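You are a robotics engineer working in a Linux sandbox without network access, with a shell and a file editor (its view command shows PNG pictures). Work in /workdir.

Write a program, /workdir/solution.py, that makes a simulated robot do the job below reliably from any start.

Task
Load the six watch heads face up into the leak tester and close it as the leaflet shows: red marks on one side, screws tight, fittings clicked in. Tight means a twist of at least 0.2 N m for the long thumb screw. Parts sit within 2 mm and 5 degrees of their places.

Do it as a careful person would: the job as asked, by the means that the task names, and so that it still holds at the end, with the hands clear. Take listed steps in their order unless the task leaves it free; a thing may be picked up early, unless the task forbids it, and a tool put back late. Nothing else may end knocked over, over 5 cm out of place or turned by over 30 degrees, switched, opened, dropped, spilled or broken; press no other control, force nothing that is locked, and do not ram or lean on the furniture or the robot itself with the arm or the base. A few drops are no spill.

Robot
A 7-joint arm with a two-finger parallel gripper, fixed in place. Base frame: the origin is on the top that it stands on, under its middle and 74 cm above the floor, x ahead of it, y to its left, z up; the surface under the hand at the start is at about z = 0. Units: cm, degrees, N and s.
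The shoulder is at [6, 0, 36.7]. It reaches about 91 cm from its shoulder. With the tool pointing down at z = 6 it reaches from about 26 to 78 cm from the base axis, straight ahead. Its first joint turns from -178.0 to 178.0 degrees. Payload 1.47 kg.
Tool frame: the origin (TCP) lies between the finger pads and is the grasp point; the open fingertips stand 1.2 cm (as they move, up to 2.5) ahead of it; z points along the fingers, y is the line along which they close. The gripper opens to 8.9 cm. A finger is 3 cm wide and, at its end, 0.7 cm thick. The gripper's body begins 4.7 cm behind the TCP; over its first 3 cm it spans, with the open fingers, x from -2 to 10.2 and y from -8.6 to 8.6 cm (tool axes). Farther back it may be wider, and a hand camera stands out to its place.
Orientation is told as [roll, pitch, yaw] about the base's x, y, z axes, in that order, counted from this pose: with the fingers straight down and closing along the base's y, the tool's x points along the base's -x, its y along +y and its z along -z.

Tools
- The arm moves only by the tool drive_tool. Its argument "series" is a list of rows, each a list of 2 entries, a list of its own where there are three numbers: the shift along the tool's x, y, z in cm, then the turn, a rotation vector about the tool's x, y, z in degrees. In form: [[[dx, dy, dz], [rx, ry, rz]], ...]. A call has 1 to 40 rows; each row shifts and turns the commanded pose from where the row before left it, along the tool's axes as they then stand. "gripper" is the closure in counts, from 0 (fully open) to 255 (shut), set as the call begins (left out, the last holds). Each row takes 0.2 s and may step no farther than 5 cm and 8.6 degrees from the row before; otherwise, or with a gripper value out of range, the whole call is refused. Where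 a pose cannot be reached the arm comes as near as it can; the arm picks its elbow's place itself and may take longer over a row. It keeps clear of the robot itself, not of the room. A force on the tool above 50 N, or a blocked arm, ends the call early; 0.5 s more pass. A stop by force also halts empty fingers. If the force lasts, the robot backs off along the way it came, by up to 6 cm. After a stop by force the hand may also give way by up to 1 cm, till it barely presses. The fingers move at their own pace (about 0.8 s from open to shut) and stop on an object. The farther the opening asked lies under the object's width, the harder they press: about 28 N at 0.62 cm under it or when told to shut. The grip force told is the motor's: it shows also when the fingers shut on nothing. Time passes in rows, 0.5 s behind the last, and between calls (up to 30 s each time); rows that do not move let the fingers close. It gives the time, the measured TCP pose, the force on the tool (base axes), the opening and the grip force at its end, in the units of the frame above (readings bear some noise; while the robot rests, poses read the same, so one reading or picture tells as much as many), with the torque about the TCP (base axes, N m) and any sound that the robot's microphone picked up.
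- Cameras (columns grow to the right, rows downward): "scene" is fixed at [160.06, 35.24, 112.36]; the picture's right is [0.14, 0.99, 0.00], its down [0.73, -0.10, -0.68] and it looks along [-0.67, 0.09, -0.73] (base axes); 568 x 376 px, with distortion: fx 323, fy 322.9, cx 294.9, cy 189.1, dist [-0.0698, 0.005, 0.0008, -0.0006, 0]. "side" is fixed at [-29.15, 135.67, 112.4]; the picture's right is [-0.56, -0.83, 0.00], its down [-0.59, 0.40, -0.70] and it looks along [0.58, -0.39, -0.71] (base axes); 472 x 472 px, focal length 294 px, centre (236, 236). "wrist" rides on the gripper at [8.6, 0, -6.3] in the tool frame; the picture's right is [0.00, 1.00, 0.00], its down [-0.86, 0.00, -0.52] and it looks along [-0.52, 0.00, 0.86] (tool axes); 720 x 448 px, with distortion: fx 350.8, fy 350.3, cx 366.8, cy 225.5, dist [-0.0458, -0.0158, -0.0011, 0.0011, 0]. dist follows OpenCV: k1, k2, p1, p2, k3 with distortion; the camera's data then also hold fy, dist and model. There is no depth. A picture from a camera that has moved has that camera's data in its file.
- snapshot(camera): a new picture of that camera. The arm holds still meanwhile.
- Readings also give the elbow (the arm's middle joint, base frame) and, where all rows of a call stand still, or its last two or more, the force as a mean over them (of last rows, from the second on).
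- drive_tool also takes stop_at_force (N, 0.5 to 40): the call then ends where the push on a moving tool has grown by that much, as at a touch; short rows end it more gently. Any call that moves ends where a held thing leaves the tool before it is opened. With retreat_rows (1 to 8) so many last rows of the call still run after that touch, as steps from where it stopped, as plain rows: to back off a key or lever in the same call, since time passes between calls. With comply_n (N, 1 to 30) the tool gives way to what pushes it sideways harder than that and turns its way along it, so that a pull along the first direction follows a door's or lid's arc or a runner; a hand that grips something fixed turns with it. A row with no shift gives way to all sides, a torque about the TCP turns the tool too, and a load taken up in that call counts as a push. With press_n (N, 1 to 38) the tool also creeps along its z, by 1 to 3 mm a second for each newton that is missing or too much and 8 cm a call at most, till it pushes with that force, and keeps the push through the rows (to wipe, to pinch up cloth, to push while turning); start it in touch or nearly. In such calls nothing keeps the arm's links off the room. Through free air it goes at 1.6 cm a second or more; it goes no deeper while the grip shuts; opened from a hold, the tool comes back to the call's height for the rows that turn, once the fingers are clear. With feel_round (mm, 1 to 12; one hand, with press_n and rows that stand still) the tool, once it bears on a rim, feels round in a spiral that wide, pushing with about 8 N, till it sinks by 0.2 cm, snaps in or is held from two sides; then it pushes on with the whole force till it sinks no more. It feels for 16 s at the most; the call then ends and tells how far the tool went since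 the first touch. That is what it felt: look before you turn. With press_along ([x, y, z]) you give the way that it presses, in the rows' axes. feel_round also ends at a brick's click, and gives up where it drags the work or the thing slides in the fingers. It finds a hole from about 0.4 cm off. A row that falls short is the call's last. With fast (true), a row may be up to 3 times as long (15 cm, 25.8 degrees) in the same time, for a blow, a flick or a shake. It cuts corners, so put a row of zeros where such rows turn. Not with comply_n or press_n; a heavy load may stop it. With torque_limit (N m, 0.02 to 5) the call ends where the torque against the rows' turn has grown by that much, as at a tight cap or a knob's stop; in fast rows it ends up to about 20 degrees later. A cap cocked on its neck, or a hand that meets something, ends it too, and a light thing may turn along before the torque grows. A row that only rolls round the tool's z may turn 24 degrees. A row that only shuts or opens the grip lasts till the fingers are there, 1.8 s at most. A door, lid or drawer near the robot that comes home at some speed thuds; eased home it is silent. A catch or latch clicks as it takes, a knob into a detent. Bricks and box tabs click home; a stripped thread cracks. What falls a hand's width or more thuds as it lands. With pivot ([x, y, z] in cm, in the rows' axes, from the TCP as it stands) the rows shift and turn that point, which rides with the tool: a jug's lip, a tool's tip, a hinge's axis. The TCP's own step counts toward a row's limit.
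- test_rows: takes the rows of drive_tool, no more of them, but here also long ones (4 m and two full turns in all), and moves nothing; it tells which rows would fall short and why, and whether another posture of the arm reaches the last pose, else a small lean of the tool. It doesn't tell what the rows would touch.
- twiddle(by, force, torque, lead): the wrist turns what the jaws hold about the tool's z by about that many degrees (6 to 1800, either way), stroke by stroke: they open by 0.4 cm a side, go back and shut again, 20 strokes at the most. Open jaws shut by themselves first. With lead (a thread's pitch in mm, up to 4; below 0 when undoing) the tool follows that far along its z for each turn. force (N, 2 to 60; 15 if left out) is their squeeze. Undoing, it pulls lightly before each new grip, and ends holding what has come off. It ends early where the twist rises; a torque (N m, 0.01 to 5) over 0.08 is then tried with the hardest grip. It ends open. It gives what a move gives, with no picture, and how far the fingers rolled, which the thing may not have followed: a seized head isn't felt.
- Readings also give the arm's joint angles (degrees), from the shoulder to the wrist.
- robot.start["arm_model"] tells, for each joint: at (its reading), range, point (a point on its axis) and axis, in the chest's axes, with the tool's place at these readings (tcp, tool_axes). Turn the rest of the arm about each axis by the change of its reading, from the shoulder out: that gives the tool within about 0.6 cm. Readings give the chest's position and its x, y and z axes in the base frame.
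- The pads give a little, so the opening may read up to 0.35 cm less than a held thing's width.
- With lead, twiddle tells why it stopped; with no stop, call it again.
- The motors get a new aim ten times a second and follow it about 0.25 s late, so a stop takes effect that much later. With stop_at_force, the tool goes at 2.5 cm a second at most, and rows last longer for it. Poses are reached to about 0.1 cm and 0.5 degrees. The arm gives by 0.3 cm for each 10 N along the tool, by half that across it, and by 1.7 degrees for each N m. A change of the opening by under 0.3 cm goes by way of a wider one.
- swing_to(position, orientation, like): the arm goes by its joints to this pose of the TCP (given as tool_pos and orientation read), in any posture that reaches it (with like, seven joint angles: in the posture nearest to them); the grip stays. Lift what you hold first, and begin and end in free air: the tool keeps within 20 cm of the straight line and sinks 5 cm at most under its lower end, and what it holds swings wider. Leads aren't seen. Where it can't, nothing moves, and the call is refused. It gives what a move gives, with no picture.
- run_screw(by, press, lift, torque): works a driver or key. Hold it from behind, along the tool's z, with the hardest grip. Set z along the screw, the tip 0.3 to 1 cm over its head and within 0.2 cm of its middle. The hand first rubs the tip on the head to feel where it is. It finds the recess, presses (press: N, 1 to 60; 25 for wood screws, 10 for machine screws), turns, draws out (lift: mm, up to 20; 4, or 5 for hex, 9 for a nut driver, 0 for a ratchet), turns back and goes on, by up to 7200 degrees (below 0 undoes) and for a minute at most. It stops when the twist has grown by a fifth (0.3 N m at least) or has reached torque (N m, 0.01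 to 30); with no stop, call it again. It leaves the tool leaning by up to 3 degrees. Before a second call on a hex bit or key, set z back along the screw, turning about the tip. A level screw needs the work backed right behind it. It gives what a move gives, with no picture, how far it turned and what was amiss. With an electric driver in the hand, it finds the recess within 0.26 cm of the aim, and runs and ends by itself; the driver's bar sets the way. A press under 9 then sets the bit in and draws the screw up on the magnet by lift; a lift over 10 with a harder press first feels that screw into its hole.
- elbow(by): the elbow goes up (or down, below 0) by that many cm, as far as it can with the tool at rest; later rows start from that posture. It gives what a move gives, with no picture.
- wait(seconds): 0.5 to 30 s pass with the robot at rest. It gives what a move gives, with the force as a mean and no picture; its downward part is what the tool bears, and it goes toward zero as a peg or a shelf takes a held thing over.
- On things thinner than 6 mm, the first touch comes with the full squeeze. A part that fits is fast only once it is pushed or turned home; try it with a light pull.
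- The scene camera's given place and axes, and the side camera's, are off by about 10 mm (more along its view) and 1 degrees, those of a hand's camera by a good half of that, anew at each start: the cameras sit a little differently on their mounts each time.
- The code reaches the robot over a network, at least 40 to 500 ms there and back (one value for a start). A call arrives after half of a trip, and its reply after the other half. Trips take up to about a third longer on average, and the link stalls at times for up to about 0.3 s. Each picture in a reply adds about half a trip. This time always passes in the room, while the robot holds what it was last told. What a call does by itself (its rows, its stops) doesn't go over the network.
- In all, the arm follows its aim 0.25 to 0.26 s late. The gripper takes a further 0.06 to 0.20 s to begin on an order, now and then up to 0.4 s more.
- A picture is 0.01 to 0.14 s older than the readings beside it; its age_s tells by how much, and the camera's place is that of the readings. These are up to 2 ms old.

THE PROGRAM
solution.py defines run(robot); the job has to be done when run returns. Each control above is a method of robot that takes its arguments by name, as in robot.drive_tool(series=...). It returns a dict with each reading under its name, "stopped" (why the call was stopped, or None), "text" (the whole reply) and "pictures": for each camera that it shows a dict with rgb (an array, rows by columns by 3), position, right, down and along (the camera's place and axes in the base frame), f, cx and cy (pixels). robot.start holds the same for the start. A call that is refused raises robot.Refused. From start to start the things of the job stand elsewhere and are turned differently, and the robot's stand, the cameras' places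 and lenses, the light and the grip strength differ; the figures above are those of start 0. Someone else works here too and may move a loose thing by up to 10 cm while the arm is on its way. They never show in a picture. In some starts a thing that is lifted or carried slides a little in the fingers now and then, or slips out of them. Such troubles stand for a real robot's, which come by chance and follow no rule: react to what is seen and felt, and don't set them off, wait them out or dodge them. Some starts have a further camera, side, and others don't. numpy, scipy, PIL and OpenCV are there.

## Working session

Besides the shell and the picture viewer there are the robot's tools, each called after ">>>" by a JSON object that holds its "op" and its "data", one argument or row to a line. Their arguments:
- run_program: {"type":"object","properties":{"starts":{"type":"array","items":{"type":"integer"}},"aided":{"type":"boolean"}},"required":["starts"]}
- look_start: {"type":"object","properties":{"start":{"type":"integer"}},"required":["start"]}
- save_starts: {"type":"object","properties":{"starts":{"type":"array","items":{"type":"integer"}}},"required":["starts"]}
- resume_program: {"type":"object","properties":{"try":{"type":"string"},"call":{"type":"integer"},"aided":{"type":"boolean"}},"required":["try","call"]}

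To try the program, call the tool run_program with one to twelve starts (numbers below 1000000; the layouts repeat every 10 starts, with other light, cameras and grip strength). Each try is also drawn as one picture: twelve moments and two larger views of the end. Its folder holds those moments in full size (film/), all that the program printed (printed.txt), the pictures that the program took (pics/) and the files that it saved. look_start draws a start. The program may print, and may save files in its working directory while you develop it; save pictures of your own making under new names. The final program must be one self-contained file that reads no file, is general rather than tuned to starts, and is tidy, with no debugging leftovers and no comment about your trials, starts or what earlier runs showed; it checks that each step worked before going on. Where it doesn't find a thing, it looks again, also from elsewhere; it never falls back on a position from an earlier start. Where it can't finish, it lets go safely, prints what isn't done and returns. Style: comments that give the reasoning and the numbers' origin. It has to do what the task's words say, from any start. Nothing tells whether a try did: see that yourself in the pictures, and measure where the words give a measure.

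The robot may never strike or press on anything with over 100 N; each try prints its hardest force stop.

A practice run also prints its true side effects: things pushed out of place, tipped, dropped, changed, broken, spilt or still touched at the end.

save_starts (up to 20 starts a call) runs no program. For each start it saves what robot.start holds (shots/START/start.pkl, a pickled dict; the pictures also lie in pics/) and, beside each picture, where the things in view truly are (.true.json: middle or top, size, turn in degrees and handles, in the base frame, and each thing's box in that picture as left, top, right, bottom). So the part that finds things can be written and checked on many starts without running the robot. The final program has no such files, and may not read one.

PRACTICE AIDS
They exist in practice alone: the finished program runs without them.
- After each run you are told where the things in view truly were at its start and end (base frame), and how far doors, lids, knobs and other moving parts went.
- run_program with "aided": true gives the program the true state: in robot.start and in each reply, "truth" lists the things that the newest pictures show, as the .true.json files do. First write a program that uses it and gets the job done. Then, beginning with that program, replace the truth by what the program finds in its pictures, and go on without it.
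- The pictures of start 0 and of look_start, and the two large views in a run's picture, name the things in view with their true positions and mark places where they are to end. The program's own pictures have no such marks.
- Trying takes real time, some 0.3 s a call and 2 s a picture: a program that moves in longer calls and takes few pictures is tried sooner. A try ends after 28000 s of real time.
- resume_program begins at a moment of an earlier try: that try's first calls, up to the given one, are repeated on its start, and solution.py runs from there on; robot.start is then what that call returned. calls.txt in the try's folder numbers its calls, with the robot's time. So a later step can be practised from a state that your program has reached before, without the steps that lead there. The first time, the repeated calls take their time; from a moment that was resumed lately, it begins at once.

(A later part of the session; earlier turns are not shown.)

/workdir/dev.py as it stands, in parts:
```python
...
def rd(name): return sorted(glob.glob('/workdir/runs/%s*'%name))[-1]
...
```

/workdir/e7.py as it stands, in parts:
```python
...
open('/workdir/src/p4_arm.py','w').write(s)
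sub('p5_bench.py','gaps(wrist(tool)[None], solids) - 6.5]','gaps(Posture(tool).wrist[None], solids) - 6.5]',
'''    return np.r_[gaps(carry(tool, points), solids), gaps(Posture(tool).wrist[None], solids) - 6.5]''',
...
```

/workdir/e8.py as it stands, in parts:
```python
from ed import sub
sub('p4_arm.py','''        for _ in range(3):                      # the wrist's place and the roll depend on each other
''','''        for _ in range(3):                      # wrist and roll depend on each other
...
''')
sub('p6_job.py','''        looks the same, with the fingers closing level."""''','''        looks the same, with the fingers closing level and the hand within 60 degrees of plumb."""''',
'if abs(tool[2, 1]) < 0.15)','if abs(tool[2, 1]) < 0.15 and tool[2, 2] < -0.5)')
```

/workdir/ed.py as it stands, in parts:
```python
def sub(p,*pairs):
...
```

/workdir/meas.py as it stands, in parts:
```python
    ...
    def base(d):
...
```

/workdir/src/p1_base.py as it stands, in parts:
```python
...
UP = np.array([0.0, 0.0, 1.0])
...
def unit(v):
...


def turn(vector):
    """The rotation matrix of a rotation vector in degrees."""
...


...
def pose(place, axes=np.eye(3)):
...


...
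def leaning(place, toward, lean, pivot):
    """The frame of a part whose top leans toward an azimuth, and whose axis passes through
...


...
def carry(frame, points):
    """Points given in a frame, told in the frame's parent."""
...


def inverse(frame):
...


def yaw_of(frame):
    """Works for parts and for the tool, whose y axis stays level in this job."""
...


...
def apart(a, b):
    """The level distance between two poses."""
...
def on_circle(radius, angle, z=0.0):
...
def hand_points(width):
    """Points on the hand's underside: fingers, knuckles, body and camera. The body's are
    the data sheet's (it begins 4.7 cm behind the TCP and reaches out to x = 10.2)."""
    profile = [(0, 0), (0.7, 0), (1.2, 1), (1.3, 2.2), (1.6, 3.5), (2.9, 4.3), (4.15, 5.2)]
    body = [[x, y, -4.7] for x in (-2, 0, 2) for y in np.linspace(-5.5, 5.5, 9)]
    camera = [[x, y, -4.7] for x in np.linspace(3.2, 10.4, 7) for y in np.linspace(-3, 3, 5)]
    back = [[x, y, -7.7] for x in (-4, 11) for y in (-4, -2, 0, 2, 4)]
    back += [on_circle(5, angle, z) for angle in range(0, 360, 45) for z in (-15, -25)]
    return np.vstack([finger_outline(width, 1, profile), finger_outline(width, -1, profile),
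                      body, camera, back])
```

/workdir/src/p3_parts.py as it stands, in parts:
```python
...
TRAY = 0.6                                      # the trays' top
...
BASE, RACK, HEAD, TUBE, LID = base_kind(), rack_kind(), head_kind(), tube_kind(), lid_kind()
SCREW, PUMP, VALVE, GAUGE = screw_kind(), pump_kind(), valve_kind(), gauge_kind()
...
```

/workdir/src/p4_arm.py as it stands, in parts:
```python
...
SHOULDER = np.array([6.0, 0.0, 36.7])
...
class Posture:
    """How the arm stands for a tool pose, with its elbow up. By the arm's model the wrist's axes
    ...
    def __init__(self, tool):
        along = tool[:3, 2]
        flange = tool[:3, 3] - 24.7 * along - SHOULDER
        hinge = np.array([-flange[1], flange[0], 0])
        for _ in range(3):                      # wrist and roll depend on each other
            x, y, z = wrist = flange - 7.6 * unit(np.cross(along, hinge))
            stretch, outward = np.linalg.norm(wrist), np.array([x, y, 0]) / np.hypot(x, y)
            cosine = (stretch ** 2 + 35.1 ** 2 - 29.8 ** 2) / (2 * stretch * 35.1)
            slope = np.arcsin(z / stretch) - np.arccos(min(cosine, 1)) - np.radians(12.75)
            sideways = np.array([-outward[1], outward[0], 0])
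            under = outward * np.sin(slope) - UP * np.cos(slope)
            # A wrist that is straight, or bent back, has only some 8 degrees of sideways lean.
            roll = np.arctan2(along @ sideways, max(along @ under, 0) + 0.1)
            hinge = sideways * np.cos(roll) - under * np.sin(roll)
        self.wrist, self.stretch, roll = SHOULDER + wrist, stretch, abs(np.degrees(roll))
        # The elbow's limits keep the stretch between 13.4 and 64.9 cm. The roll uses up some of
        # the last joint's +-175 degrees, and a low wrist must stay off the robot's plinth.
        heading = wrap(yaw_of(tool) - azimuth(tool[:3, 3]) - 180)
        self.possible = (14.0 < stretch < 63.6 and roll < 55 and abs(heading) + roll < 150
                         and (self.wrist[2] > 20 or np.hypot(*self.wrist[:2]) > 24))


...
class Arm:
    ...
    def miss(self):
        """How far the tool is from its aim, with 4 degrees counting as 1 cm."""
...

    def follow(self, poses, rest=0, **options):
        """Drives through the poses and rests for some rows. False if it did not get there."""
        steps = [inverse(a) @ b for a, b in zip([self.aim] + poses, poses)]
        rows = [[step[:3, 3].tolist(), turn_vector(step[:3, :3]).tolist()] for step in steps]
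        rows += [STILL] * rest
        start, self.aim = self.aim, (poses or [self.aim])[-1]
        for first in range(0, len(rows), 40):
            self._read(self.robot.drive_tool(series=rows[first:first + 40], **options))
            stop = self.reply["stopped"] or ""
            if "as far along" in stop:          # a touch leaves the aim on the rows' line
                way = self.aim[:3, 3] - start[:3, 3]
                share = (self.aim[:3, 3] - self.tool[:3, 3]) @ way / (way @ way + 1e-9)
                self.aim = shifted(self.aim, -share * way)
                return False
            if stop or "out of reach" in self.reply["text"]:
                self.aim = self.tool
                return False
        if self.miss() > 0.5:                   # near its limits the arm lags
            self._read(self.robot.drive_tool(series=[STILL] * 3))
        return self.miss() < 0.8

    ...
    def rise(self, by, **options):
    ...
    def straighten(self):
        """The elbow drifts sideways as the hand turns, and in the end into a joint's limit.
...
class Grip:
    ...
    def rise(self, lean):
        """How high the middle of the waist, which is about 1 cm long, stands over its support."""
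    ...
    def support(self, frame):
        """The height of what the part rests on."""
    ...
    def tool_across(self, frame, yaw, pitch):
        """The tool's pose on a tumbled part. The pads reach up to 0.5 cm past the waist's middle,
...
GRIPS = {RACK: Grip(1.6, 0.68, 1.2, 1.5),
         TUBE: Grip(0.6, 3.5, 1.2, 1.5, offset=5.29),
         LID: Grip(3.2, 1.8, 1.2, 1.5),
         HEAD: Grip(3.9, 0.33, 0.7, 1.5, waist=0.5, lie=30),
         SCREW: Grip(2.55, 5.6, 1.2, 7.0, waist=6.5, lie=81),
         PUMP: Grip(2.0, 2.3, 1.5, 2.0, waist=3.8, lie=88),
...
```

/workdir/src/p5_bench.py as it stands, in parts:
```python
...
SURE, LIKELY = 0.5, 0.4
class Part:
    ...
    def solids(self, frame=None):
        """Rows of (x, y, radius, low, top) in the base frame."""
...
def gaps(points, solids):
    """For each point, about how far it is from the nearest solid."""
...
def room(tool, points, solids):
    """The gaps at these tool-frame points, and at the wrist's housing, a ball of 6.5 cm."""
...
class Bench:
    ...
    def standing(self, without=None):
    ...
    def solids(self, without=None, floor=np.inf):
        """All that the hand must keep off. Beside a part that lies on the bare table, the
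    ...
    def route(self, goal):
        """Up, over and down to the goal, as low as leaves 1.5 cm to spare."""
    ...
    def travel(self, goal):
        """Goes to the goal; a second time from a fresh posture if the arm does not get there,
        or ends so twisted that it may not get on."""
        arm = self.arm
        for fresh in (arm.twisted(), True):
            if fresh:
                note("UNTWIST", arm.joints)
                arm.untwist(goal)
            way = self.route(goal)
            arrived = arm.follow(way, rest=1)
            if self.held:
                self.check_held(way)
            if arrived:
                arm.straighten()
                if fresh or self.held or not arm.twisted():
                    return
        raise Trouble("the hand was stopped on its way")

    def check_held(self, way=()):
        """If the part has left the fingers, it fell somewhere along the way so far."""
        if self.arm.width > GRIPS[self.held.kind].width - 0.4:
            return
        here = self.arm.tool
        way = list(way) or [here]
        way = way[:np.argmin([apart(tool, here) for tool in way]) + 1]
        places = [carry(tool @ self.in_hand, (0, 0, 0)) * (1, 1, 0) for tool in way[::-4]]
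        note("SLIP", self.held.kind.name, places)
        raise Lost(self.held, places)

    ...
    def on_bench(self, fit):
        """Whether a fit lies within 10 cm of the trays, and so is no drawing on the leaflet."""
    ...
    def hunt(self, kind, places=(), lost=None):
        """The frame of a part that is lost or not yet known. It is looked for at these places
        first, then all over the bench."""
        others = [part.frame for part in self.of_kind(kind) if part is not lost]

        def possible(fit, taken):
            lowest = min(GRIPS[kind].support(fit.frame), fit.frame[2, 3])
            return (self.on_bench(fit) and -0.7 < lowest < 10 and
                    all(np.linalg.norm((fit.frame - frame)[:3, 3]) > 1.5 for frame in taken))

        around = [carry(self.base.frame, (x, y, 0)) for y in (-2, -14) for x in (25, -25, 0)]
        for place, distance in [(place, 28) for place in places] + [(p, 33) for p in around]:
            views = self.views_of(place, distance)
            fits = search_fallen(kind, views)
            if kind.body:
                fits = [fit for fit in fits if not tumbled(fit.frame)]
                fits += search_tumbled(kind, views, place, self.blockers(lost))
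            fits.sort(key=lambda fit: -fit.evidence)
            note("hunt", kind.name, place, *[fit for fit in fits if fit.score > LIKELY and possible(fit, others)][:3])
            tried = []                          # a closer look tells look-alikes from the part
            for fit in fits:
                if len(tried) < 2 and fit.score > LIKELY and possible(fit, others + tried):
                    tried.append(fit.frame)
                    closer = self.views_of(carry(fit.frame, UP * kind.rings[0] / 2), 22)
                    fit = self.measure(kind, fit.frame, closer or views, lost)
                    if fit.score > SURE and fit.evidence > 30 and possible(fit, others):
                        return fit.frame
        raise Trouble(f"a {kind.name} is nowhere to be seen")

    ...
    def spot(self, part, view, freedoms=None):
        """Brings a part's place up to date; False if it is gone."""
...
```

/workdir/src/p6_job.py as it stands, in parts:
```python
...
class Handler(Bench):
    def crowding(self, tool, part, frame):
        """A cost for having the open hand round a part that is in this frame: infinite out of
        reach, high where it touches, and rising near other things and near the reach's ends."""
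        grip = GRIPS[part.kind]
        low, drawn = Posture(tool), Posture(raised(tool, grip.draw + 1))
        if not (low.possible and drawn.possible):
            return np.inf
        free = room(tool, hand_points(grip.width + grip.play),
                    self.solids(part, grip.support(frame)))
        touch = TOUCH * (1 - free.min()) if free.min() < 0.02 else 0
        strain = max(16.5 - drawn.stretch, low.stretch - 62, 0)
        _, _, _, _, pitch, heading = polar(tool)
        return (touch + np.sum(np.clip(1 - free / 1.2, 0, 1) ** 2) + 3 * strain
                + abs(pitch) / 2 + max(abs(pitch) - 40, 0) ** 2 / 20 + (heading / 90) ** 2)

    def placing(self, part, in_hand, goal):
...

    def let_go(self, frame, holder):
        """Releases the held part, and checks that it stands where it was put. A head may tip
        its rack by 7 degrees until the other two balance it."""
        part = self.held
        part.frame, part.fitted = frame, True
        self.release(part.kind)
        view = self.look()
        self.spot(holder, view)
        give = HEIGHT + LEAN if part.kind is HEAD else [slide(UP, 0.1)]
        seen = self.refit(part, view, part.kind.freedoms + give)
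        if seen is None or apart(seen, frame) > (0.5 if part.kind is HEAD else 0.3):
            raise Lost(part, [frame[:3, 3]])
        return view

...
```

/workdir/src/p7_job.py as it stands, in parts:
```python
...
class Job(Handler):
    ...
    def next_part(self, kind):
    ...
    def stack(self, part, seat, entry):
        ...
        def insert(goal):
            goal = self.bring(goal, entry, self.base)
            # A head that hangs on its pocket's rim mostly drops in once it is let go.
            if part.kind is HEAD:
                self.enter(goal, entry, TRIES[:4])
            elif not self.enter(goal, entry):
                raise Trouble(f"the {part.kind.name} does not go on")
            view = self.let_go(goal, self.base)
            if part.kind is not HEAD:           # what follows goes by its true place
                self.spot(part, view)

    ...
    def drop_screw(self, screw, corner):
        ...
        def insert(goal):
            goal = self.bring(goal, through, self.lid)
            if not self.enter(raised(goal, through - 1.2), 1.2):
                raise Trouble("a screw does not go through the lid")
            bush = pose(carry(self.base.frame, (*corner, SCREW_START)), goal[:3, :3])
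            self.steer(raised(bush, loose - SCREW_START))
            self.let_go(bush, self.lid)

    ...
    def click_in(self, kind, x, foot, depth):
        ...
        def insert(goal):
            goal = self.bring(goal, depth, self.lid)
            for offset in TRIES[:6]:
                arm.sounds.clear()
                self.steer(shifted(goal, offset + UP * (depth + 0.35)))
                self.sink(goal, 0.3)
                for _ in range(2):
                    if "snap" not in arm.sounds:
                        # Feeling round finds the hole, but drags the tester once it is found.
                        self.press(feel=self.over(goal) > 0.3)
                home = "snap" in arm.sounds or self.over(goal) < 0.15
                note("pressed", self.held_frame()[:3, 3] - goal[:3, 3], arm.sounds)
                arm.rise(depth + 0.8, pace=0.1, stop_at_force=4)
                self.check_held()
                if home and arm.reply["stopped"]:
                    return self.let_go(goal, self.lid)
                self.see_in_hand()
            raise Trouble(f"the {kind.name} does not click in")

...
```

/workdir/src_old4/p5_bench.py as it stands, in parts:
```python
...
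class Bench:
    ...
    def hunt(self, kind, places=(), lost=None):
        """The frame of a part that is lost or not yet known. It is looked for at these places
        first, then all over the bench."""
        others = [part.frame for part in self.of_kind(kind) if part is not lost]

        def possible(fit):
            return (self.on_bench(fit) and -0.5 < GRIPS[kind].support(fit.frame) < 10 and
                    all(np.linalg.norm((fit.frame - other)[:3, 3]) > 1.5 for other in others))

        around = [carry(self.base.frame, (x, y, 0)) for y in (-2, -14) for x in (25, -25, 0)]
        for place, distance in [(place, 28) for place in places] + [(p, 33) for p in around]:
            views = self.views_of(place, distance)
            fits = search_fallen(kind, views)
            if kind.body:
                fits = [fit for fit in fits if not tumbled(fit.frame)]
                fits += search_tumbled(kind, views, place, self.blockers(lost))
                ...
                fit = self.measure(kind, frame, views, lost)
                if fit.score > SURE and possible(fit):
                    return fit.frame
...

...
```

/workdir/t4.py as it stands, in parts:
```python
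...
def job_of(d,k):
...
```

View /workdir/v/m.png

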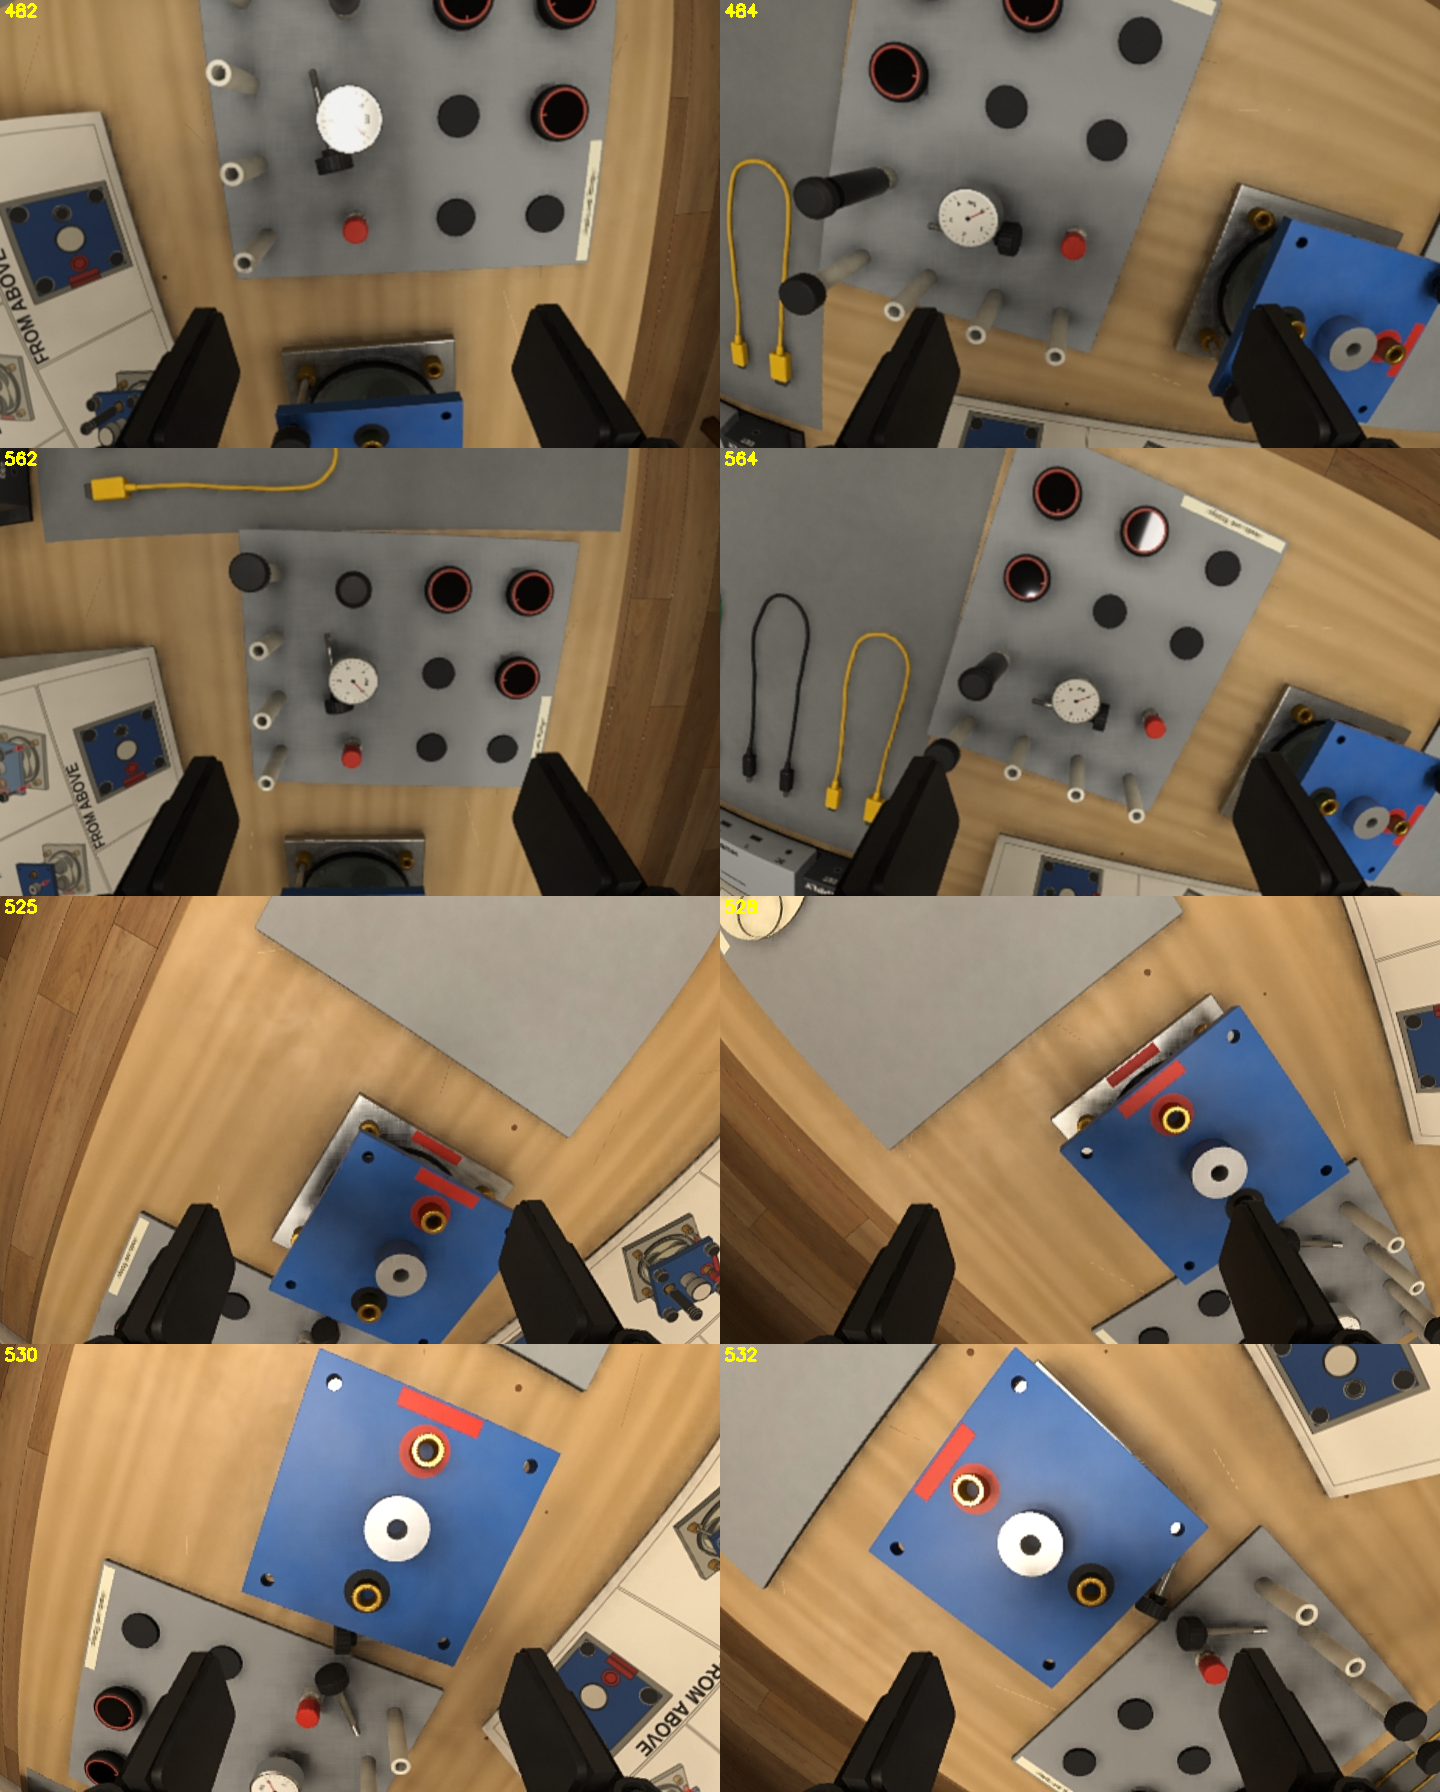

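```bash
cd /workdir && cat > e9.py <<'E'
from ed import sub
sub('p1_base.py','for z in (-15, -25)]','for z in (-11, -15, -25)]')
sub('p4_arm.py','''        self.wrist, self.stretch, roll = SHOULDER + wrist, stretch, abs(np.degrees(roll))
''','''        self.wrist, self.stretch, self.roll = SHOULDER + wrist, stretch, abs(np.degrees(roll))
''','''        self.possible = (14.0 < stretch < 63.6 and roll < 55 and abs(heading) + roll < 150
''','''        self.possible = (14.0 < stretch < 63.6 and self.roll < min(55, 150 - abs(heading))
''','''    def follow(self, poses, rest=0, **options):''','''    def take_bearings(self):
        """Each stop leaves the commanded pose a little off the one kept here. In free air the
        tool is within 0.1 cm and 0.5 degrees of it, so a larger miss is that drift."""
        if self.miss() > 0.17:
            self.aim = self.tool

    def follow(self, poses, rest=0, **options):''')
sub('p5_bench.py','''            way = self.route(goal)
''','''            arm.take_bearings()
            way = self.route(goal)
''','''                arm.straighten()
''','''                arm.straighten()
                arm.take_bearings()
''','''        """If the part has left the fingers, it fell somewhere along the way so far."""''',
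'''        """If the part has left the fingers, it fell somewhere along the way so far, and well
        before the end: that shows only once the fingers have shut."""''',
'for tool in way[::-4]]','for tool in way[::4]]',
'''        def possible(fit, taken):
            lowest = min(GRIPS[kind].support(fit.frame), fit.frame[2, 3])
            return (self.on_bench(fit) and -0.7 < lowest < 10 and
                    all(np.linalg.norm((fit.frame - frame)[:3, 3]) > 1.5 for frame in taken))
''','''        def possible(fit, taken):
            """Collars and pads look like small parts, but their evidence stays under 40."""
            lowest = min(GRIPS[kind].support(fit.frame), fit.frame[2, 3])
            return (self.on_bench(fit) and -0.7 < lowest < 10
                    and (fit.evidence > 40 or not kind.body)
                    and all(np.linalg.norm((fit.frame - frame)[:3, 3]) > 1.5 for frame in taken))
''','if fit.score > SURE and fit.evidence > 30 and possible','if fit.score > SURE and possible')
sub('p6_job.py','''        return (touch + np.sum(np.clip(1 - free / 1.2, 0, 1) ** 2) + 3 * strain
''','''        return (touch + np.sum(np.clip(1 - free / 1.2, 0, 1) ** 2) + 3 * strain
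                + (low.roll / 25) ** 4
''','''    def let_go(self, frame, holder):
        """Releases the held part, and checks that it stands where it was put. A head may tip
        its rack by 7 degrees until the other two balance it."""
        part = self.held
''','''    def let_go(self, frame, holder, within):
        """Releases the held part, and checks that it stands `within` so many cm of its place on
        the holder. A head may tip its rack by 7 degrees until the other two balance it."""
        part, seat = self.held, inverse(holder.frame) @ frame
''','''        self.spot(holder, view)
        give''','''        self.spot(holder, view)
        part.frame = holder.frame @ seat
        give''','''        if seen is None or apart(seen, frame) > (0.5 if part.kind is HEAD else 0.3):
''','''        if seen is None or min(apart(seen, frame), apart(seen, part.frame)) > within:
''')
sub('p7_job.py','self.let_go(goal, self.base)','self.let_go(goal, self.base, 0.5 if part.kind is HEAD else 0.3)',
'self.let_go(bush, self.lid)','self.let_go(bush, self.lid, 0.3)','self.let_go(goal, self.lid)','self.let_go(goal, self.lid, 0.8)')
E
python3 e9.py && python3 build.py && cat > t21.py <<'E'
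exec(open('t4.py').read().split("if __name__")[0])
rng=np.random.default_rng(0)
def best(job,part,g,skews,offs=(0,),rolls=(0,),endwise=False):
    f=part.frame; solids=job.solids(part,g.support(f)); out=-9
    for skew in skews:
      for flip in (0,180):
        for off in offs:
          for pitch in range(-30,51,10):
            w=g.width+g.play
            if skew: w=max(w,2*(1.5*np.tan(np.radians(abs(skew)))*(part.kind is not GAUGE)+g.width/2/np.cos(np.radians(skew))**(part.kind is not GAUGE)+.35))
            t=g.tool_across(f@pose(UP*off),yaw_of(f)+flip+skew,pitch)
            if endwise:
                L=part.kind.solids[0][3]; w=L+1
                t=g.tool_across(f@pose(UP*(L/2-g.waist)),yaw_of(f)+flip+90,pitch)
            for roll in rolls:
                tt=t@pose((0,0,2))@pose((0,0,0),turn((roll,0,0)))@pose((0,0,-2))
                P=Posture(tt)
                if P.possible:
                    pts=hand_points(round(w,1)); r=room(tt,pts,solids[1:]).min()
                    fl=carry(tt,pts[42:])[:,2].min()-.6
                    out=max(out,min(r,fl))
    return out
for kind,k in ((PUMP,8),(VALVE,9),(GAUGE,10)):
    res=[]
    for s in (40,42,45,47,48):
        try: job=job_of(rd(f'023_start{s}'),k)
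        except IndexError: continue
        part=job.next_part(kind); g=GRIPS[kind]; home=part.frame[:3,3].copy(); n=0
        while n<12:
            way=unit((job.base.frame[:3,3]-home)*(1,1,0))
            p=home*(1,1,0)+way*2+on_circle(8*np.sqrt(rng.random()),360*rng.random())+UP*(TRAY+g.rise(g.lie))
            part.frame=leaning(p,360*rng.random(),g.lie,g.waist)
            ends=carry(part.frame,np.linspace(0,kind.solids[0][3],8)[:,None]*UP)*(1,1,0)
            if gaps(ends,job.stands+job.standing(part)).min()<g.width/2*.8: continue
            n+=1
            res.append([best(job,part,g,(0,)),best(job,part,g,(-10,0,10)),best(job,part,g,(-40,-30,-20,-10,0,10,20,30,40)),best(job,part,g,(-10,0,10),(-2,0,2) if kind is PUMP else (0,)),max(best(job,part,g,(-10,0,10)),best(job,part,g,(0,),endwise=True)),best(job,part,g,(-10,0,10),rolls=(-15,0,15))])
    print(kind.name,len(res),'plain,10,40,offs,endwise,roll',(np.array(res)>0).mean(0),(np.array(res).max(1)>0).mean(),flush=True)
E
time timeout 570 python3 t21.py
```

```text
hand pump 60 plain,10,40,offs,endwise,roll [0.87 0.88 0.98 0.97 0.98 0.93] 0.9833333333333333
bleed valve 60 plain,10,40,offs,endwise,roll [0.67 0.75 0.93 0.75 0.87 0.85] 0.9833333333333333
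pressure gauge 60 plain,10,40,offs,endwise,roll [0.93 0.97 1.   0.97 1.   0.98] 1.0
real	2m4.645s
user	2m2.266s
sys	0m0.113s
```

```bash
cd /workdir && ls && wc -l src/*.py && cat build.py && ls runs | tail -5
```

```text
ba.py
build.py
dev.py
drop.py
e1.py
e2.py
e3.py
e4.py
e5.py
e6.py
e7.py
e8.py
e9.py
ed.py
ev.sh
fallen025.pkl
lg.sh
lib0.py
lib1.py
meas.py
mont.py
p.out
pics
runs
shots
sm.sh
solution.py
src
src_old1
src_old2
src_old3
src_old4
st1.py
start0
sv.py
t1.py
t10.py
t11.py
t12.py
t13.py
t14.py
t15.py
t16.py
t17.py
t18.py
t19.py
t2.py
t20.py
t21.py
t3.py
t4.py
t5.py
t6.py
t7.py
t8.py
t9.py
v
   77 src/devtail.py
   14 src/final_run.py
  153 src/p1_base.py
  326 src/p2_vision.py
  206 src/p3_parts.py
  247 src/p4_arm.py
  294 src/p5_bench.py
  246 src/p6_job.py
  232 src/p7_job.py
 1795 total
"""build.py [final] [stop=K] [state=runs/X/stateKK.pkl] [exp=file.py]"""
import sys,glob,base64,pickle
a=dict(x.split('=') if '=' in x else (x,1) for x in sys.argv[1:])
s=''.join(open(f).read() for f in sorted(glob.glob('/workdir/src/p[0-9]*.py')))
if 'final' in a:
    import re
    s=re.sub(r'\n *note\(.*\)(?=\n)','',s)+open('/workdir/src/final_run.py').read()
else:
    s+=open('/workdir/src/devtail.py').read()
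    st=''
    if 'state' in a:
        b=open(a['state'],'rb').read(); st=base64.b64encode(b).decode(); print('resume at call',pickle.loads(b)['n'])
    s+=f"STATE={st!r}\nSTOP={a.get('stop',99)}\n"
    if 'exp' in a: s+=open(a['exp']).read()
compile(s,'solution.py','exec')
open('/workdir/solution.py','w').write(s)
025_start36
026_start50
026_start51
027_start52
027_start53
```

```bash
cd /workdir && cat src/p1_base.py src/p2_vision.py
```

```text
"""Load six watch heads into the leak tester and close it, in the leaflet's order:
rack, three heads, rack, three heads, tube, lid, four screws, pump, valve, gauge.

Everything is found with the hand camera, by laying the parts' known outlines over its
pictures. Units are cm, degrees and N. A pose is a 4 x 4 matrix in the base frame.
"""
import functools
import itertools
import re

import cv2
import numpy as np
from scipy.ndimage import gaussian_filter1d
from scipy.spatial.transform import Rotation


class Trouble(Exception):
    """A step did not work, and trying again did not help."""


class Lost(Trouble):
    """A part is not where it should be. It is likeliest to lie near one of `places`."""

    def __init__(self, part, places):
        super().__init__(f"the {part.kind.name} keeps getting away")
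        self.part, self.places = part, places


# ----------------------------------------------------------------------------------------
# Poses
# ----------------------------------------------------------------------------------------

UP = np.array([0.0, 0.0, 1.0])
FINGERS_DOWN = np.diag([-1.0, 1.0, -1.0])       # the tool's axes at orientation [0, 0, 0]


def wrap(angle, period=360.0):
    return (angle + period / 2) % period - period / 2


def unit(v):
    return v / np.linalg.norm(v, axis=-1, keepdims=True)


def turn(vector):
    """The rotation matrix of a rotation vector in degrees."""
    return cv2.Rodrigues(np.radians(np.asarray(vector, float)))[0]


def turn_vector(matrix):
    return Rotation.from_matrix(matrix).as_rotvec(degrees=True)


def pose(place, axes=np.eye(3)):
    result = np.eye(4)
    result[:3, :3], result[:3, 3] = axes, place
    return result


def upright(place, yaw=0.0):
    return pose(place, turn(UP * yaw))


def leaning(place, toward, lean, pivot):
    """The frame of a part whose top leans toward an azimuth, and whose axis passes through
    `place` at `pivot` cm from its foot. Its y axis is level."""
    axes = turn(UP * toward) @ turn((0, lean, 0))
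    return pose(place - pivot * axes[:, 2], axes)


def shifted(frame, by):
    return pose(frame[:3, 3] + by, frame[:3, :3])


def raised(frame, by):
    return shifted(frame, UP * by)


def carry(frame, points):
    """Points given in a frame, told in the frame's parent."""
    return np.asarray(points, float) @ frame[:3, :3].T + frame[:3, 3]


def inverse(frame):
    return pose(-frame[:3, :3].T @ frame[:3, 3], frame[:3, :3].T)


def yaw_of(frame):
    """Works for parts and for the tool, whose y axis stays level in this job."""
    return np.degrees(np.arctan2(-frame[0, 1], frame[1, 1]))


def lean_of(frame):
    return np.degrees(np.arccos(np.clip(frame[2, 2], -1, 1)))


def tumbled(frame):
    """Whether a part leans too far to be gripped as if it stood."""
    return lean_of(frame) > 25


def apart(a, b):
    """The level distance between two poses."""
    return np.linalg.norm(a[:2, 3] - b[:2, 3])


def tool_axes(orientation):
    return Rotation.from_euler("xyz", orientation, degrees=True).as_matrix() @ FINGERS_DOWN


def orientation_of(frame):
    return Rotation.from_matrix(frame[:3, :3] @ FINGERS_DOWN).as_euler("xyz", degrees=True)


def on_circle(radius, angle, z=0.0):
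    return np.array([radius * np.cos(np.radians(angle)), radius * np.sin(np.radians(angle)), z])


# ----------------------------------------------------------------------------------------
# The hand
# ----------------------------------------------------------------------------------------

# The hand camera's data-sheet pose in the tool frame (columns: right, down, along).
CAMERA = pose([8.6, 0, -6.3],
              np.array([[0, 1, 0], [-0.8557, 0, -0.5175], [-0.5175, 0, 0.8557]]).T)
FINGER_HALF = 1.5                               # a finger is 3 cm wide


def fingertip(width):
    """How far the tips stand ahead of the TCP. They swing on 5.5 cm links, which gives the
    data sheet's 1.2 cm when open and 2.5 cm at most."""
    return np.sqrt(5.5 ** 2 - (width / 2 - 0.9) ** 2) - 3.0


def finger_outline(width, side, profile):
    """Tool-frame points of one finger, from (thickness, distance behind the tip) pairs."""
    return np.array([[x, side * (width / 2 + thick), fingertip(width) - back]
                     for x in (-FINGER_HALF, 0, FINGER_HALF) for thick, back in profile])


@functools.lru_cache()
def hand_points(width):
    """Points on the hand's underside: fingers, knuckles, body and camera. The body's are
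    the data sheet's (it begins 4.7 cm behind the TCP and reaches out to x = 10.2)."""
    profile = [(0, 0), (0.7, 0), (1.2, 1), (1.3, 2.2), (1.6, 3.5), (2.9, 4.3), (4.15, 5.2)]
    body = [[x, y, -4.7] for x in (-2, 0, 2) for y in np.linspace(-5.5, 5.5, 9)]
    camera = [[x, y, -4.7] for x in np.linspace(3.2, 10.4, 7) for y in np.linspace(-3, 3, 5)]
    back = [[x, y, -7.7] for x in (-4, 11) for y in (-4, -2, 0, 2, 4)]
    back += [on_circle(5, angle, z) for angle in range(0, 360, 45) for z in (-11, -15, -25)]
    return np.vstack([finger_outline(width, 1, profile), finger_outline(width, -1, profile),
                      body, camera, back])


# ----------------------------------------------------------------------------------------
# Outlines, and laying them over pictures
# ----------------------------------------------------------------------------------------

# Mixes of red, green and blue. An edge is told by the mix that falls from inside to outside.
LIGHT = np.array([1, 1, 1]) / 3
RED = np.array([1.0, -1, 0])
DEEP_RED = np.array([0.5, -1, 0])               # also tells red in shadow from lit wood
BLUE = np.array([-1.0, 0, 1])
SMOKY = np.array([-1.2, 0.8, -0.15])            # greener and darker
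CREAM = np.array([0.7, 0.7, -0.7])
BRASS = np.array([0.3, 0.3, -1])
ANY = np.zeros(3)                               # any change of colour will do
# The side of a rim that shows to a camera over it. From under it, the other side shows.
ALL, NEAR, FAR = 0, 1, -1


class Outline:
    """The edges of a part in its own frame: z up, the origin under its middle."""

    def __init__(self):
        self.rows = np.zeros((0, 13))           # point, normal, tangent, mix, side
        self.flanks = []                        # cylinders on the axis whose sides show as edges
        self.solids = []                        # upright cylinders that hide what is behind

    def _add(self, points, normals, mix, side):
        n = len(points)
        self.rows = np.vstack([self.rows, np.c_[points, normals, np.cross(UP, normals),
                                                np.tile(mix, (n, 1)), np.full(n, side)]])
        return self

    def rim(self, centre, radius, mix, side=ALL, count=48):
        normals = np.array([on_circle(1, a) for a in np.arange(count) * 360 / count])
        return self._add(centre + radius * normals, normals, mix, side)

    def box(self, centre, half_x, half_y, mix, side=ALL, count=20):
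        half = np.array([half_x, half_y, 0])
        for normal in np.array([[1, 0, 0], [0, 1, 0], [-1, 0, 0], [0, -1, 0]]):
            along = np.linspace(-0.85, 0.85, count)[:, None] * np.cross(UP, normal)
            self._add(centre + (normal + along) * half, np.tile(normal, (count, 1)), mix, side)
        return self

    def post(self, radius, low, high, mix, count=48):
        """A cylinder of one colour on the part's axis: only its silhouette shows."""
        self.rim(UP * high, radius, mix, FAR, count).rim(UP * low, radius, mix, NEAR, count)
        return self.flank(radius, low, high, mix).solid(0, 0, radius, low, high)

    def flank(self, radius, low, high, mix):
        self.flanks.append((radius, low, high, mix))
        return self

    def solid(self, x, y, radius, low, high):
        self.solids.append((x, y, radius, low, high))
        return self

    def middle(self):
        return (self.rows[:, 2].min() + self.rows[:, 2].max()) / 2

    def seen_from(self, eye):
        """The rows that show from a point of the part's frame. Marks on its top blur together
        unless they are seen from 15 degrees over it."""
        rays = unit(eye - self.rows[:, :3])
        facing = np.sum(rays * self.rows[:, 3:6], axis=1) * np.sign(rays[:, 2])
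        side = self.rows[:, 12]
        rows = [self.rows[np.where(side == ALL, rays[:, 2] > 0.25, facing * side > 0.02)]]
        distance = np.hypot(eye[0], eye[1])
        for radius, low, high, mix in self.flanks:
            count = int(7 * (high - low) * distance / np.hypot(distance, eye[2] - high))
            for sign in (1, -1) if distance > 2 * radius and count > 1 else ():
                angle = np.arctan2(eye[1], eye[0]) + sign * np.arccos(radius / distance)
                normal = on_circle(1, np.degrees(angle))
                rows.append(np.c_[normal * radius + np.linspace(UP * (low + 0.1),
                                                                UP * (high - 0.1), count),
                                  np.tile(np.r_[normal, UP, mix, ALL], (count, 1))])
        rows = np.vstack(rows)
        return rows[~hidden(rows[:, :3], eye, self.solids, -0.03)]

    def drawn(self, frame, eye, project):
        """The rows that show of a part in this frame, where `project` puts them in a picture,
        and the outward directions across the edges there."""
        rows = self.seen_from(carry(inverse(frame), eye))
        pixels, outward, along = [
            project(carry(frame, rows[:, :3] + 0.01 * step))
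            for step in (0, rows[:, 3:6] - rows[:, 12:] * UP, rows[:, 6:9])]
        across = unit((along - pixels)[:, ::-1] * (1, -1) + 1e-9)
        return rows, pixels, across * np.sign(np.sum(across * (outward - pixels), axis=1))[:, None]


def hidden(points, eye, solids, margin):
    """Which points lie behind one of the upright cylinders (x, y, radius, low, high)."""
    result = np.zeros(len(points), bool)
    ray = eye - points
    for x, y, radius, low, high in solids:
        enter, leave = np.sort([(z - points[:, 2]) / ray[:, 2] for z in (low + 0.02, high - 0.02)],
                               axis=0)
        offset = (x, y) - points[:, :2]
        nearest = np.sum(offset * ray[:, :2], axis=1) / (np.sum(ray[:, :2] ** 2, axis=1) + 1e-9)
        nearest = np.clip(nearest, np.maximum(enter, 0), np.maximum(leave, 0))
        miss = np.linalg.norm(offset - nearest[:, None] * ray[:, :2], axis=1)
        result |= (leave > 0) & (miss < radius + margin)
    return result


class View:
    """A picture of the hand camera. `mount` is the camera's true pose within its told one; all
    views share this one array, so that the calibration also corrects earlier views."""

    def __init__(self, picture, width, mount):
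        self.rgb = picture["rgb"].astype(np.float32)
        self.lens = picture
        axes = np.array([picture["right"], picture["down"], picture["along"]]).T
        self.told = pose(picture["position"], Rotation.from_matrix(axes).as_matrix())
        self.tool = self.told @ inverse(CAMERA)
        self.mount = mount
        self.width = width

    @property
    def camera(self):
        return self.told @ self.mount

    def project(self, points, camera=None):
        """Pixels of base-frame points; far outside the picture for what is out of view."""
        local = carry(inverse(self.camera if camera is None else camera), points)
        depth = np.maximum(local[..., 2], 1e-3)
        x, y = local[..., 0] / depth, local[..., 1] / depth
        r2 = x * x + y * y
        k1, k2, p1, p2, k3 = self.lens["dist"]
        gain = 1 + r2 * (k1 + r2 * (k2 + r2 * k3))
        u = self.lens["f"] * (x * gain + 2 * p1 * x * y + p2 * (r2 + 2 * x * x))
        v = self.lens["fy"] * (y * gain + p1 * (r2 + 2 * y * y) + 2 * p2 * x * y)
        pixels = np.stack([u + self.lens["cx"], v + self.lens["cy"]], axis=-1)
        pixels[r2 > 2.2] = -1000                # past the corners the lens formula folds back
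        return pixels

    def free(self):
        """255 where the fingers do not cover the picture."""
        mask = np.zeros(self.rgb.shape[:2], np.uint8)
        mask[4:-4, 4:-4] = 255
        for side, profile in itertools.product((1, -1), (
                [(-0.05, -0.05), (0.95, -0.05), (-0.05, 4), (1.1, 4)],
                [(-0.05, 3), (2.0, 3), (-0.05, 5.5), (2.8, 5.5)])):
            corners = self.project(carry(self.tool, finger_outline(self.width, side, profile)))
            hull = cv2.convexHull(corners[corners[:, 0] > -999].astype(np.int32))
            if hull is not None:
                cv2.fillConvexPoly(mask, hull, 0)
        return cv2.erode(mask, np.ones((5, 5), np.uint8))

    def sample(self, pixels, image=None, method=cv2.INTER_LINEAR):
        pixels = pixels.astype(np.float32)
        return cv2.remap(self.rgb if image is None else image,
                         pixels[..., 0], pixels[..., 1], method)

    def edges(self, outline, frame, reach, blockers):
        """Searches `reach` pixels across each edge of the outline for the steepest fall of its
        colour mix. Gives the points, where they were seen, the search's direction, and how
        many points were in view."""
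        eye = self.camera[:3, 3]
        rows, pixels, across = outline.drawn(frame, eye, self.project)
        shows = ~hidden(carry(frame, rows[:, :3]), eye, blockers, 0.15)
        if len(rows):
            shows &= self.sample(pixels[None], self.free())[0] == 255
        rows, pixels, across = rows[shows], pixels[shows], across[shows]
        if not len(rows):
            return rows[:, :3], pixels, pixels, 0
        steps = np.arange(-reach - 2, reach + 2.01, 0.25)
        profile = self.sample(pixels[:, None] + steps[:, None] * across[:, None],
                              method=cv2.INTER_CUBIC)
        slope = 4 * gaussian_filter1d(profile, 2.5, axis=1, order=1)     # levels per pixel
        mix = rows[:, None, 9:12]
        fall = np.where(mix.any(axis=2), -np.sum(slope * mix, axis=2),
                        np.linalg.norm(slope, axis=2) / 1.7)
        fall *= 1 - 0.4 * (steps / (reach + 2)) ** 2                     # nearer edges first
        best = np.argmax(fall[:, 8:-8], axis=1) + 8
        before, peak, after = [fall[np.arange(len(best)), best + k] for k in (-1, 0, 1)]
        found = (peak >= before) & (peak >= after) & (peak > 3)          # grain stays under 3
        bend = np.minimum(before - 2 * peak + after, -1e-6)
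        offset = steps[best] + 0.125 * (before - after) / bend           # the parabola's top
        seen = pixels + offset[:, None] * across
        return rows[found, :3], seen[found], across[found], len(rows)


def slide(direction, spread):
    """A way in which a fit may move a part, scaled to how far it is likely to."""
    return np.r_[np.asarray(direction) * spread, 0, 0, 0]


def swivel(axis, spread, lever=np.zeros(3)):
    """The same for a turn; `lever` runs from the pivot to the part's origin."""
    return np.r_[np.cross(np.radians(axis * spread), lever), axis * spread]


def nudged(frame, twist):
    return pose(frame[:3, 3] + twist[:3], turn(twist[3:]) @ frame[:3, :3])


LEVEL = [slide((1, 0, 0), 2), slide((0, 1, 0), 2)]
SPIN = [swivel(UP, 10)]
HEIGHT = [slide(UP, 1)]
LEAN = [swivel(axis, 5) for axis in np.eye(3)[:2]]


class Fit:
    """Moves an outline along `freedoms` until it lies on the edges in the views. With
    `calibrate`, the camera's mount is fitted too. `match` is the share of the points in view
    that end within a pixel of an edge; `count` is the number of points in view. `score` is
    the match marked down for few points, which can fit by chance. `evidence`, hits less
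    misses, tells which of several outlines explains more of the pictures."""

    def __init__(self, outline, frame, views, freedoms, reaches=(6, 3, 2), blockers=(),
                 calibrate=False):
        twists = np.array(freedoms).reshape(-1, 6)
        mount = views[0].mount
        first_mount = mount.copy()

        def state(x):
            # The data sheet has the mount off by about 0.6 cm and 0.6 degrees.
            return (nudged(frame, x[:len(twists)] @ twists),
                    nudged(first_mount, 0.6 * x[len(twists):]) if calibrate else first_mount)

        def misses(x):
            part, camera = state(x)
            return np.concatenate([
                np.sum((view.project(carry(part, points), view.told @ camera) - seen) * across, 1)
                for view, (points, seen, across, _) in zip(views, edges)])

        x = np.zeros(len(twists) + 6 * calibrate)
        for reach in reaches:
            edges = [view.edges(outline, state(x)[0], reach, blockers) for view in views]
            for _ in range(4 if len(x) else 0):
                # Gauss-Newton with Cauchy weights. Neighbouring points err together, so each
                # counts as good to a pixel only, against the freedoms' likely spread.
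                miss = misses(x)
                slopes = np.array([(misses(x + 1e-3 * e) - miss) / 1e-3 for e in np.eye(len(x))])
                weighted = slopes / (1 + (miss / max(0.4, reach / 4)) ** 2)
                x -= np.linalg.solve(weighted @ slopes.T + np.eye(len(x)), weighted @ miss + x)
            mount[:] = state(x)[1]
        self.frame = state(x)[0]
        self.count = sum(edge[3] for edge in edges)
        # The outlines are good to 0.5 mm, which is more than a pixel from close up.
        distance = min(np.linalg.norm((view.camera - self.frame)[:3, 3]) for view in views)
        slack = max(1, 0.07 * views[0].lens["f"] / distance)
        hits = np.sum(np.abs(misses(x)) < slack)
        self.match, self.score = hits / max(self.count, 1), hits / (self.count + 20)
        self.evidence = hits - (self.count - hits)


def ring_places(views, height, rings, limit):
    """The likeliest places of a round part. Each view is laid flat on the plane at `height`,
    where the part's rings (radius, colour mix) are true circles. A place scores by the share
    of them along which the mix falls outward, averaged over the views that show it."""
    cell = 0.15
    eyes = np.array([view.camera[:2, 3] for view in views])
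    xs, ys = [np.arange(eyes[:, k].min() - 42, eyes[:, k].max() + 42, cell) for k in (0, 1)]
    grid = np.dstack(np.meshgrid(xs, ys) + (np.full((len(ys), len(xs)), height),))
    total, cover = np.zeros((2,) + grid.shape[:2], np.float32)
    for view in views:
        pixels = view.project(grid)
        shows = (view.sample(pixels, view.free()) == 255).astype(np.float32)
        shows *= np.linalg.norm(grid - view.camera[:3, 3], axis=2) < 60  # too coarse beyond
        flat = cv2.GaussianBlur(view.sample(pixels), (0, 0), 1.0)
        for radius, mix in rings:
            span = np.arange(-int(radius / cell) - 3, int(radius / cell) + 4) * cell
            offsets = np.meshgrid(span, span)
            distance = np.hypot(*offsets) + 1e-6
            band = np.exp(-((distance - radius) / cell) ** 2)
            band /= band.sum() * len(rings)
            tone = flat @ mix.astype(np.float32)
            slopes = [cv2.Sobel(tone, -1, 1 - k, k, scale=1 / 8) for k in (0, 1)]
            weight = shows / np.sqrt(slopes[0] ** 2 + slopes[1] ** 2 + 3 ** 2)
            for slope, offset in zip(slopes, offsets):
                total -= cv2.filter2D(slope * weight, -1, band * offset / distance)
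            cover += cv2.filter2D(shows, -1, band)
    score = total / (cover + 0.4)               # a place barely seen must not win by chance
    places = []
    for _ in range(limit):
        row, column = np.unravel_index(np.argmax(score), score.shape)
        if score[row, column] < 0.25:
            break
        places.append(grid[row, column])
        cv2.circle(score, (int(column), int(row)), int(1.5 * rings[0][0] / cell), 0, -1)
    return places


def edge_field(flat, mix):
    """For each cell of a picture a complex number, up to 1 long, that points the way in which
    the mix falls. For ANY the two ways across an edge are made one, by doubling the angle."""
    slopes = cv2.Sobel(flat, -1, 1, 0, scale=1 / 8) + 1j * cv2.Sobel(flat, -1, 0, 1, scale=1 / 8)
    if mix.any():
        fall = -slopes @ mix.astype(np.float32)
        return fall / np.sqrt(np.abs(fall) ** 2 + 3 ** 2)
    return np.sum(slopes ** 2, axis=2) / np.sum(np.abs(slopes) ** 2 + 3 ** 2, axis=2)


def likely_poses(outline, frames, view, limit):
    """The likeliest poses of a part within 15 cm of where `frames` try out its attitudes. The
    view is laid flat on the plane through the outline's middle, where a shift of the part is
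    a shift of its picture, so that each attitude is tried at all places at once."""
    cell, size, border = 0.2, 150, 40
    eye, middle = view.camera[:3, 3], carry(frames[0], UP * outline.middle())
    span = (np.arange(size + 2 * border) - size // 2 - border) * cell
    pixels = view.project(middle + np.dstack(np.meshgrid(span, span, 0)))
    shows = view.sample(pixels, view.free()) == 255
    flat = cv2.GaussianBlur(view.sample(pixels), (0, 0), 1.0)

    def flatten(points):
        on_plane = eye + (points - eye) * (middle[2] - eye[2]) / (points[:, 2:] - eye[2])
        return (on_plane - middle)[:, :2] / cell + border

    fields, scores = {}, np.zeros((len(frames), size, size), np.float32)
    for frame, score in zip(frames, scores):
        rows, cells, across = [every[::2] for every in outline.drawn(frame, eye, flatten)]
        cells = np.clip(np.rint(cells).astype(int), 0, 2 * border)
        for mix, (x, y), way in zip(map(tuple, rows[:, 9:12]), cells, across @ (1, -1j)):
            if mix not in fields:
                fields[mix] = edge_field(flat, np.array(mix)) * shows
            weight = np.complex64(way if any(mix) else way ** 2) / (len(rows) + 10)
            score += (fields[mix][y:y + size, x:x + size] * weight).real
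    best, poses = scores.max(axis=0), []
    for _ in range(limit):
        y, x = np.unravel_index(np.argmax(best), best.shape)
        shift = np.array([x - size // 2, y - size // 2, 0]) * cell
        poses.append(shifted(frames[np.argmax(scores[:, y, x])], shift))
        cv2.circle(best, (int(x), int(y)), 4, 0, -1)
    return poses
```

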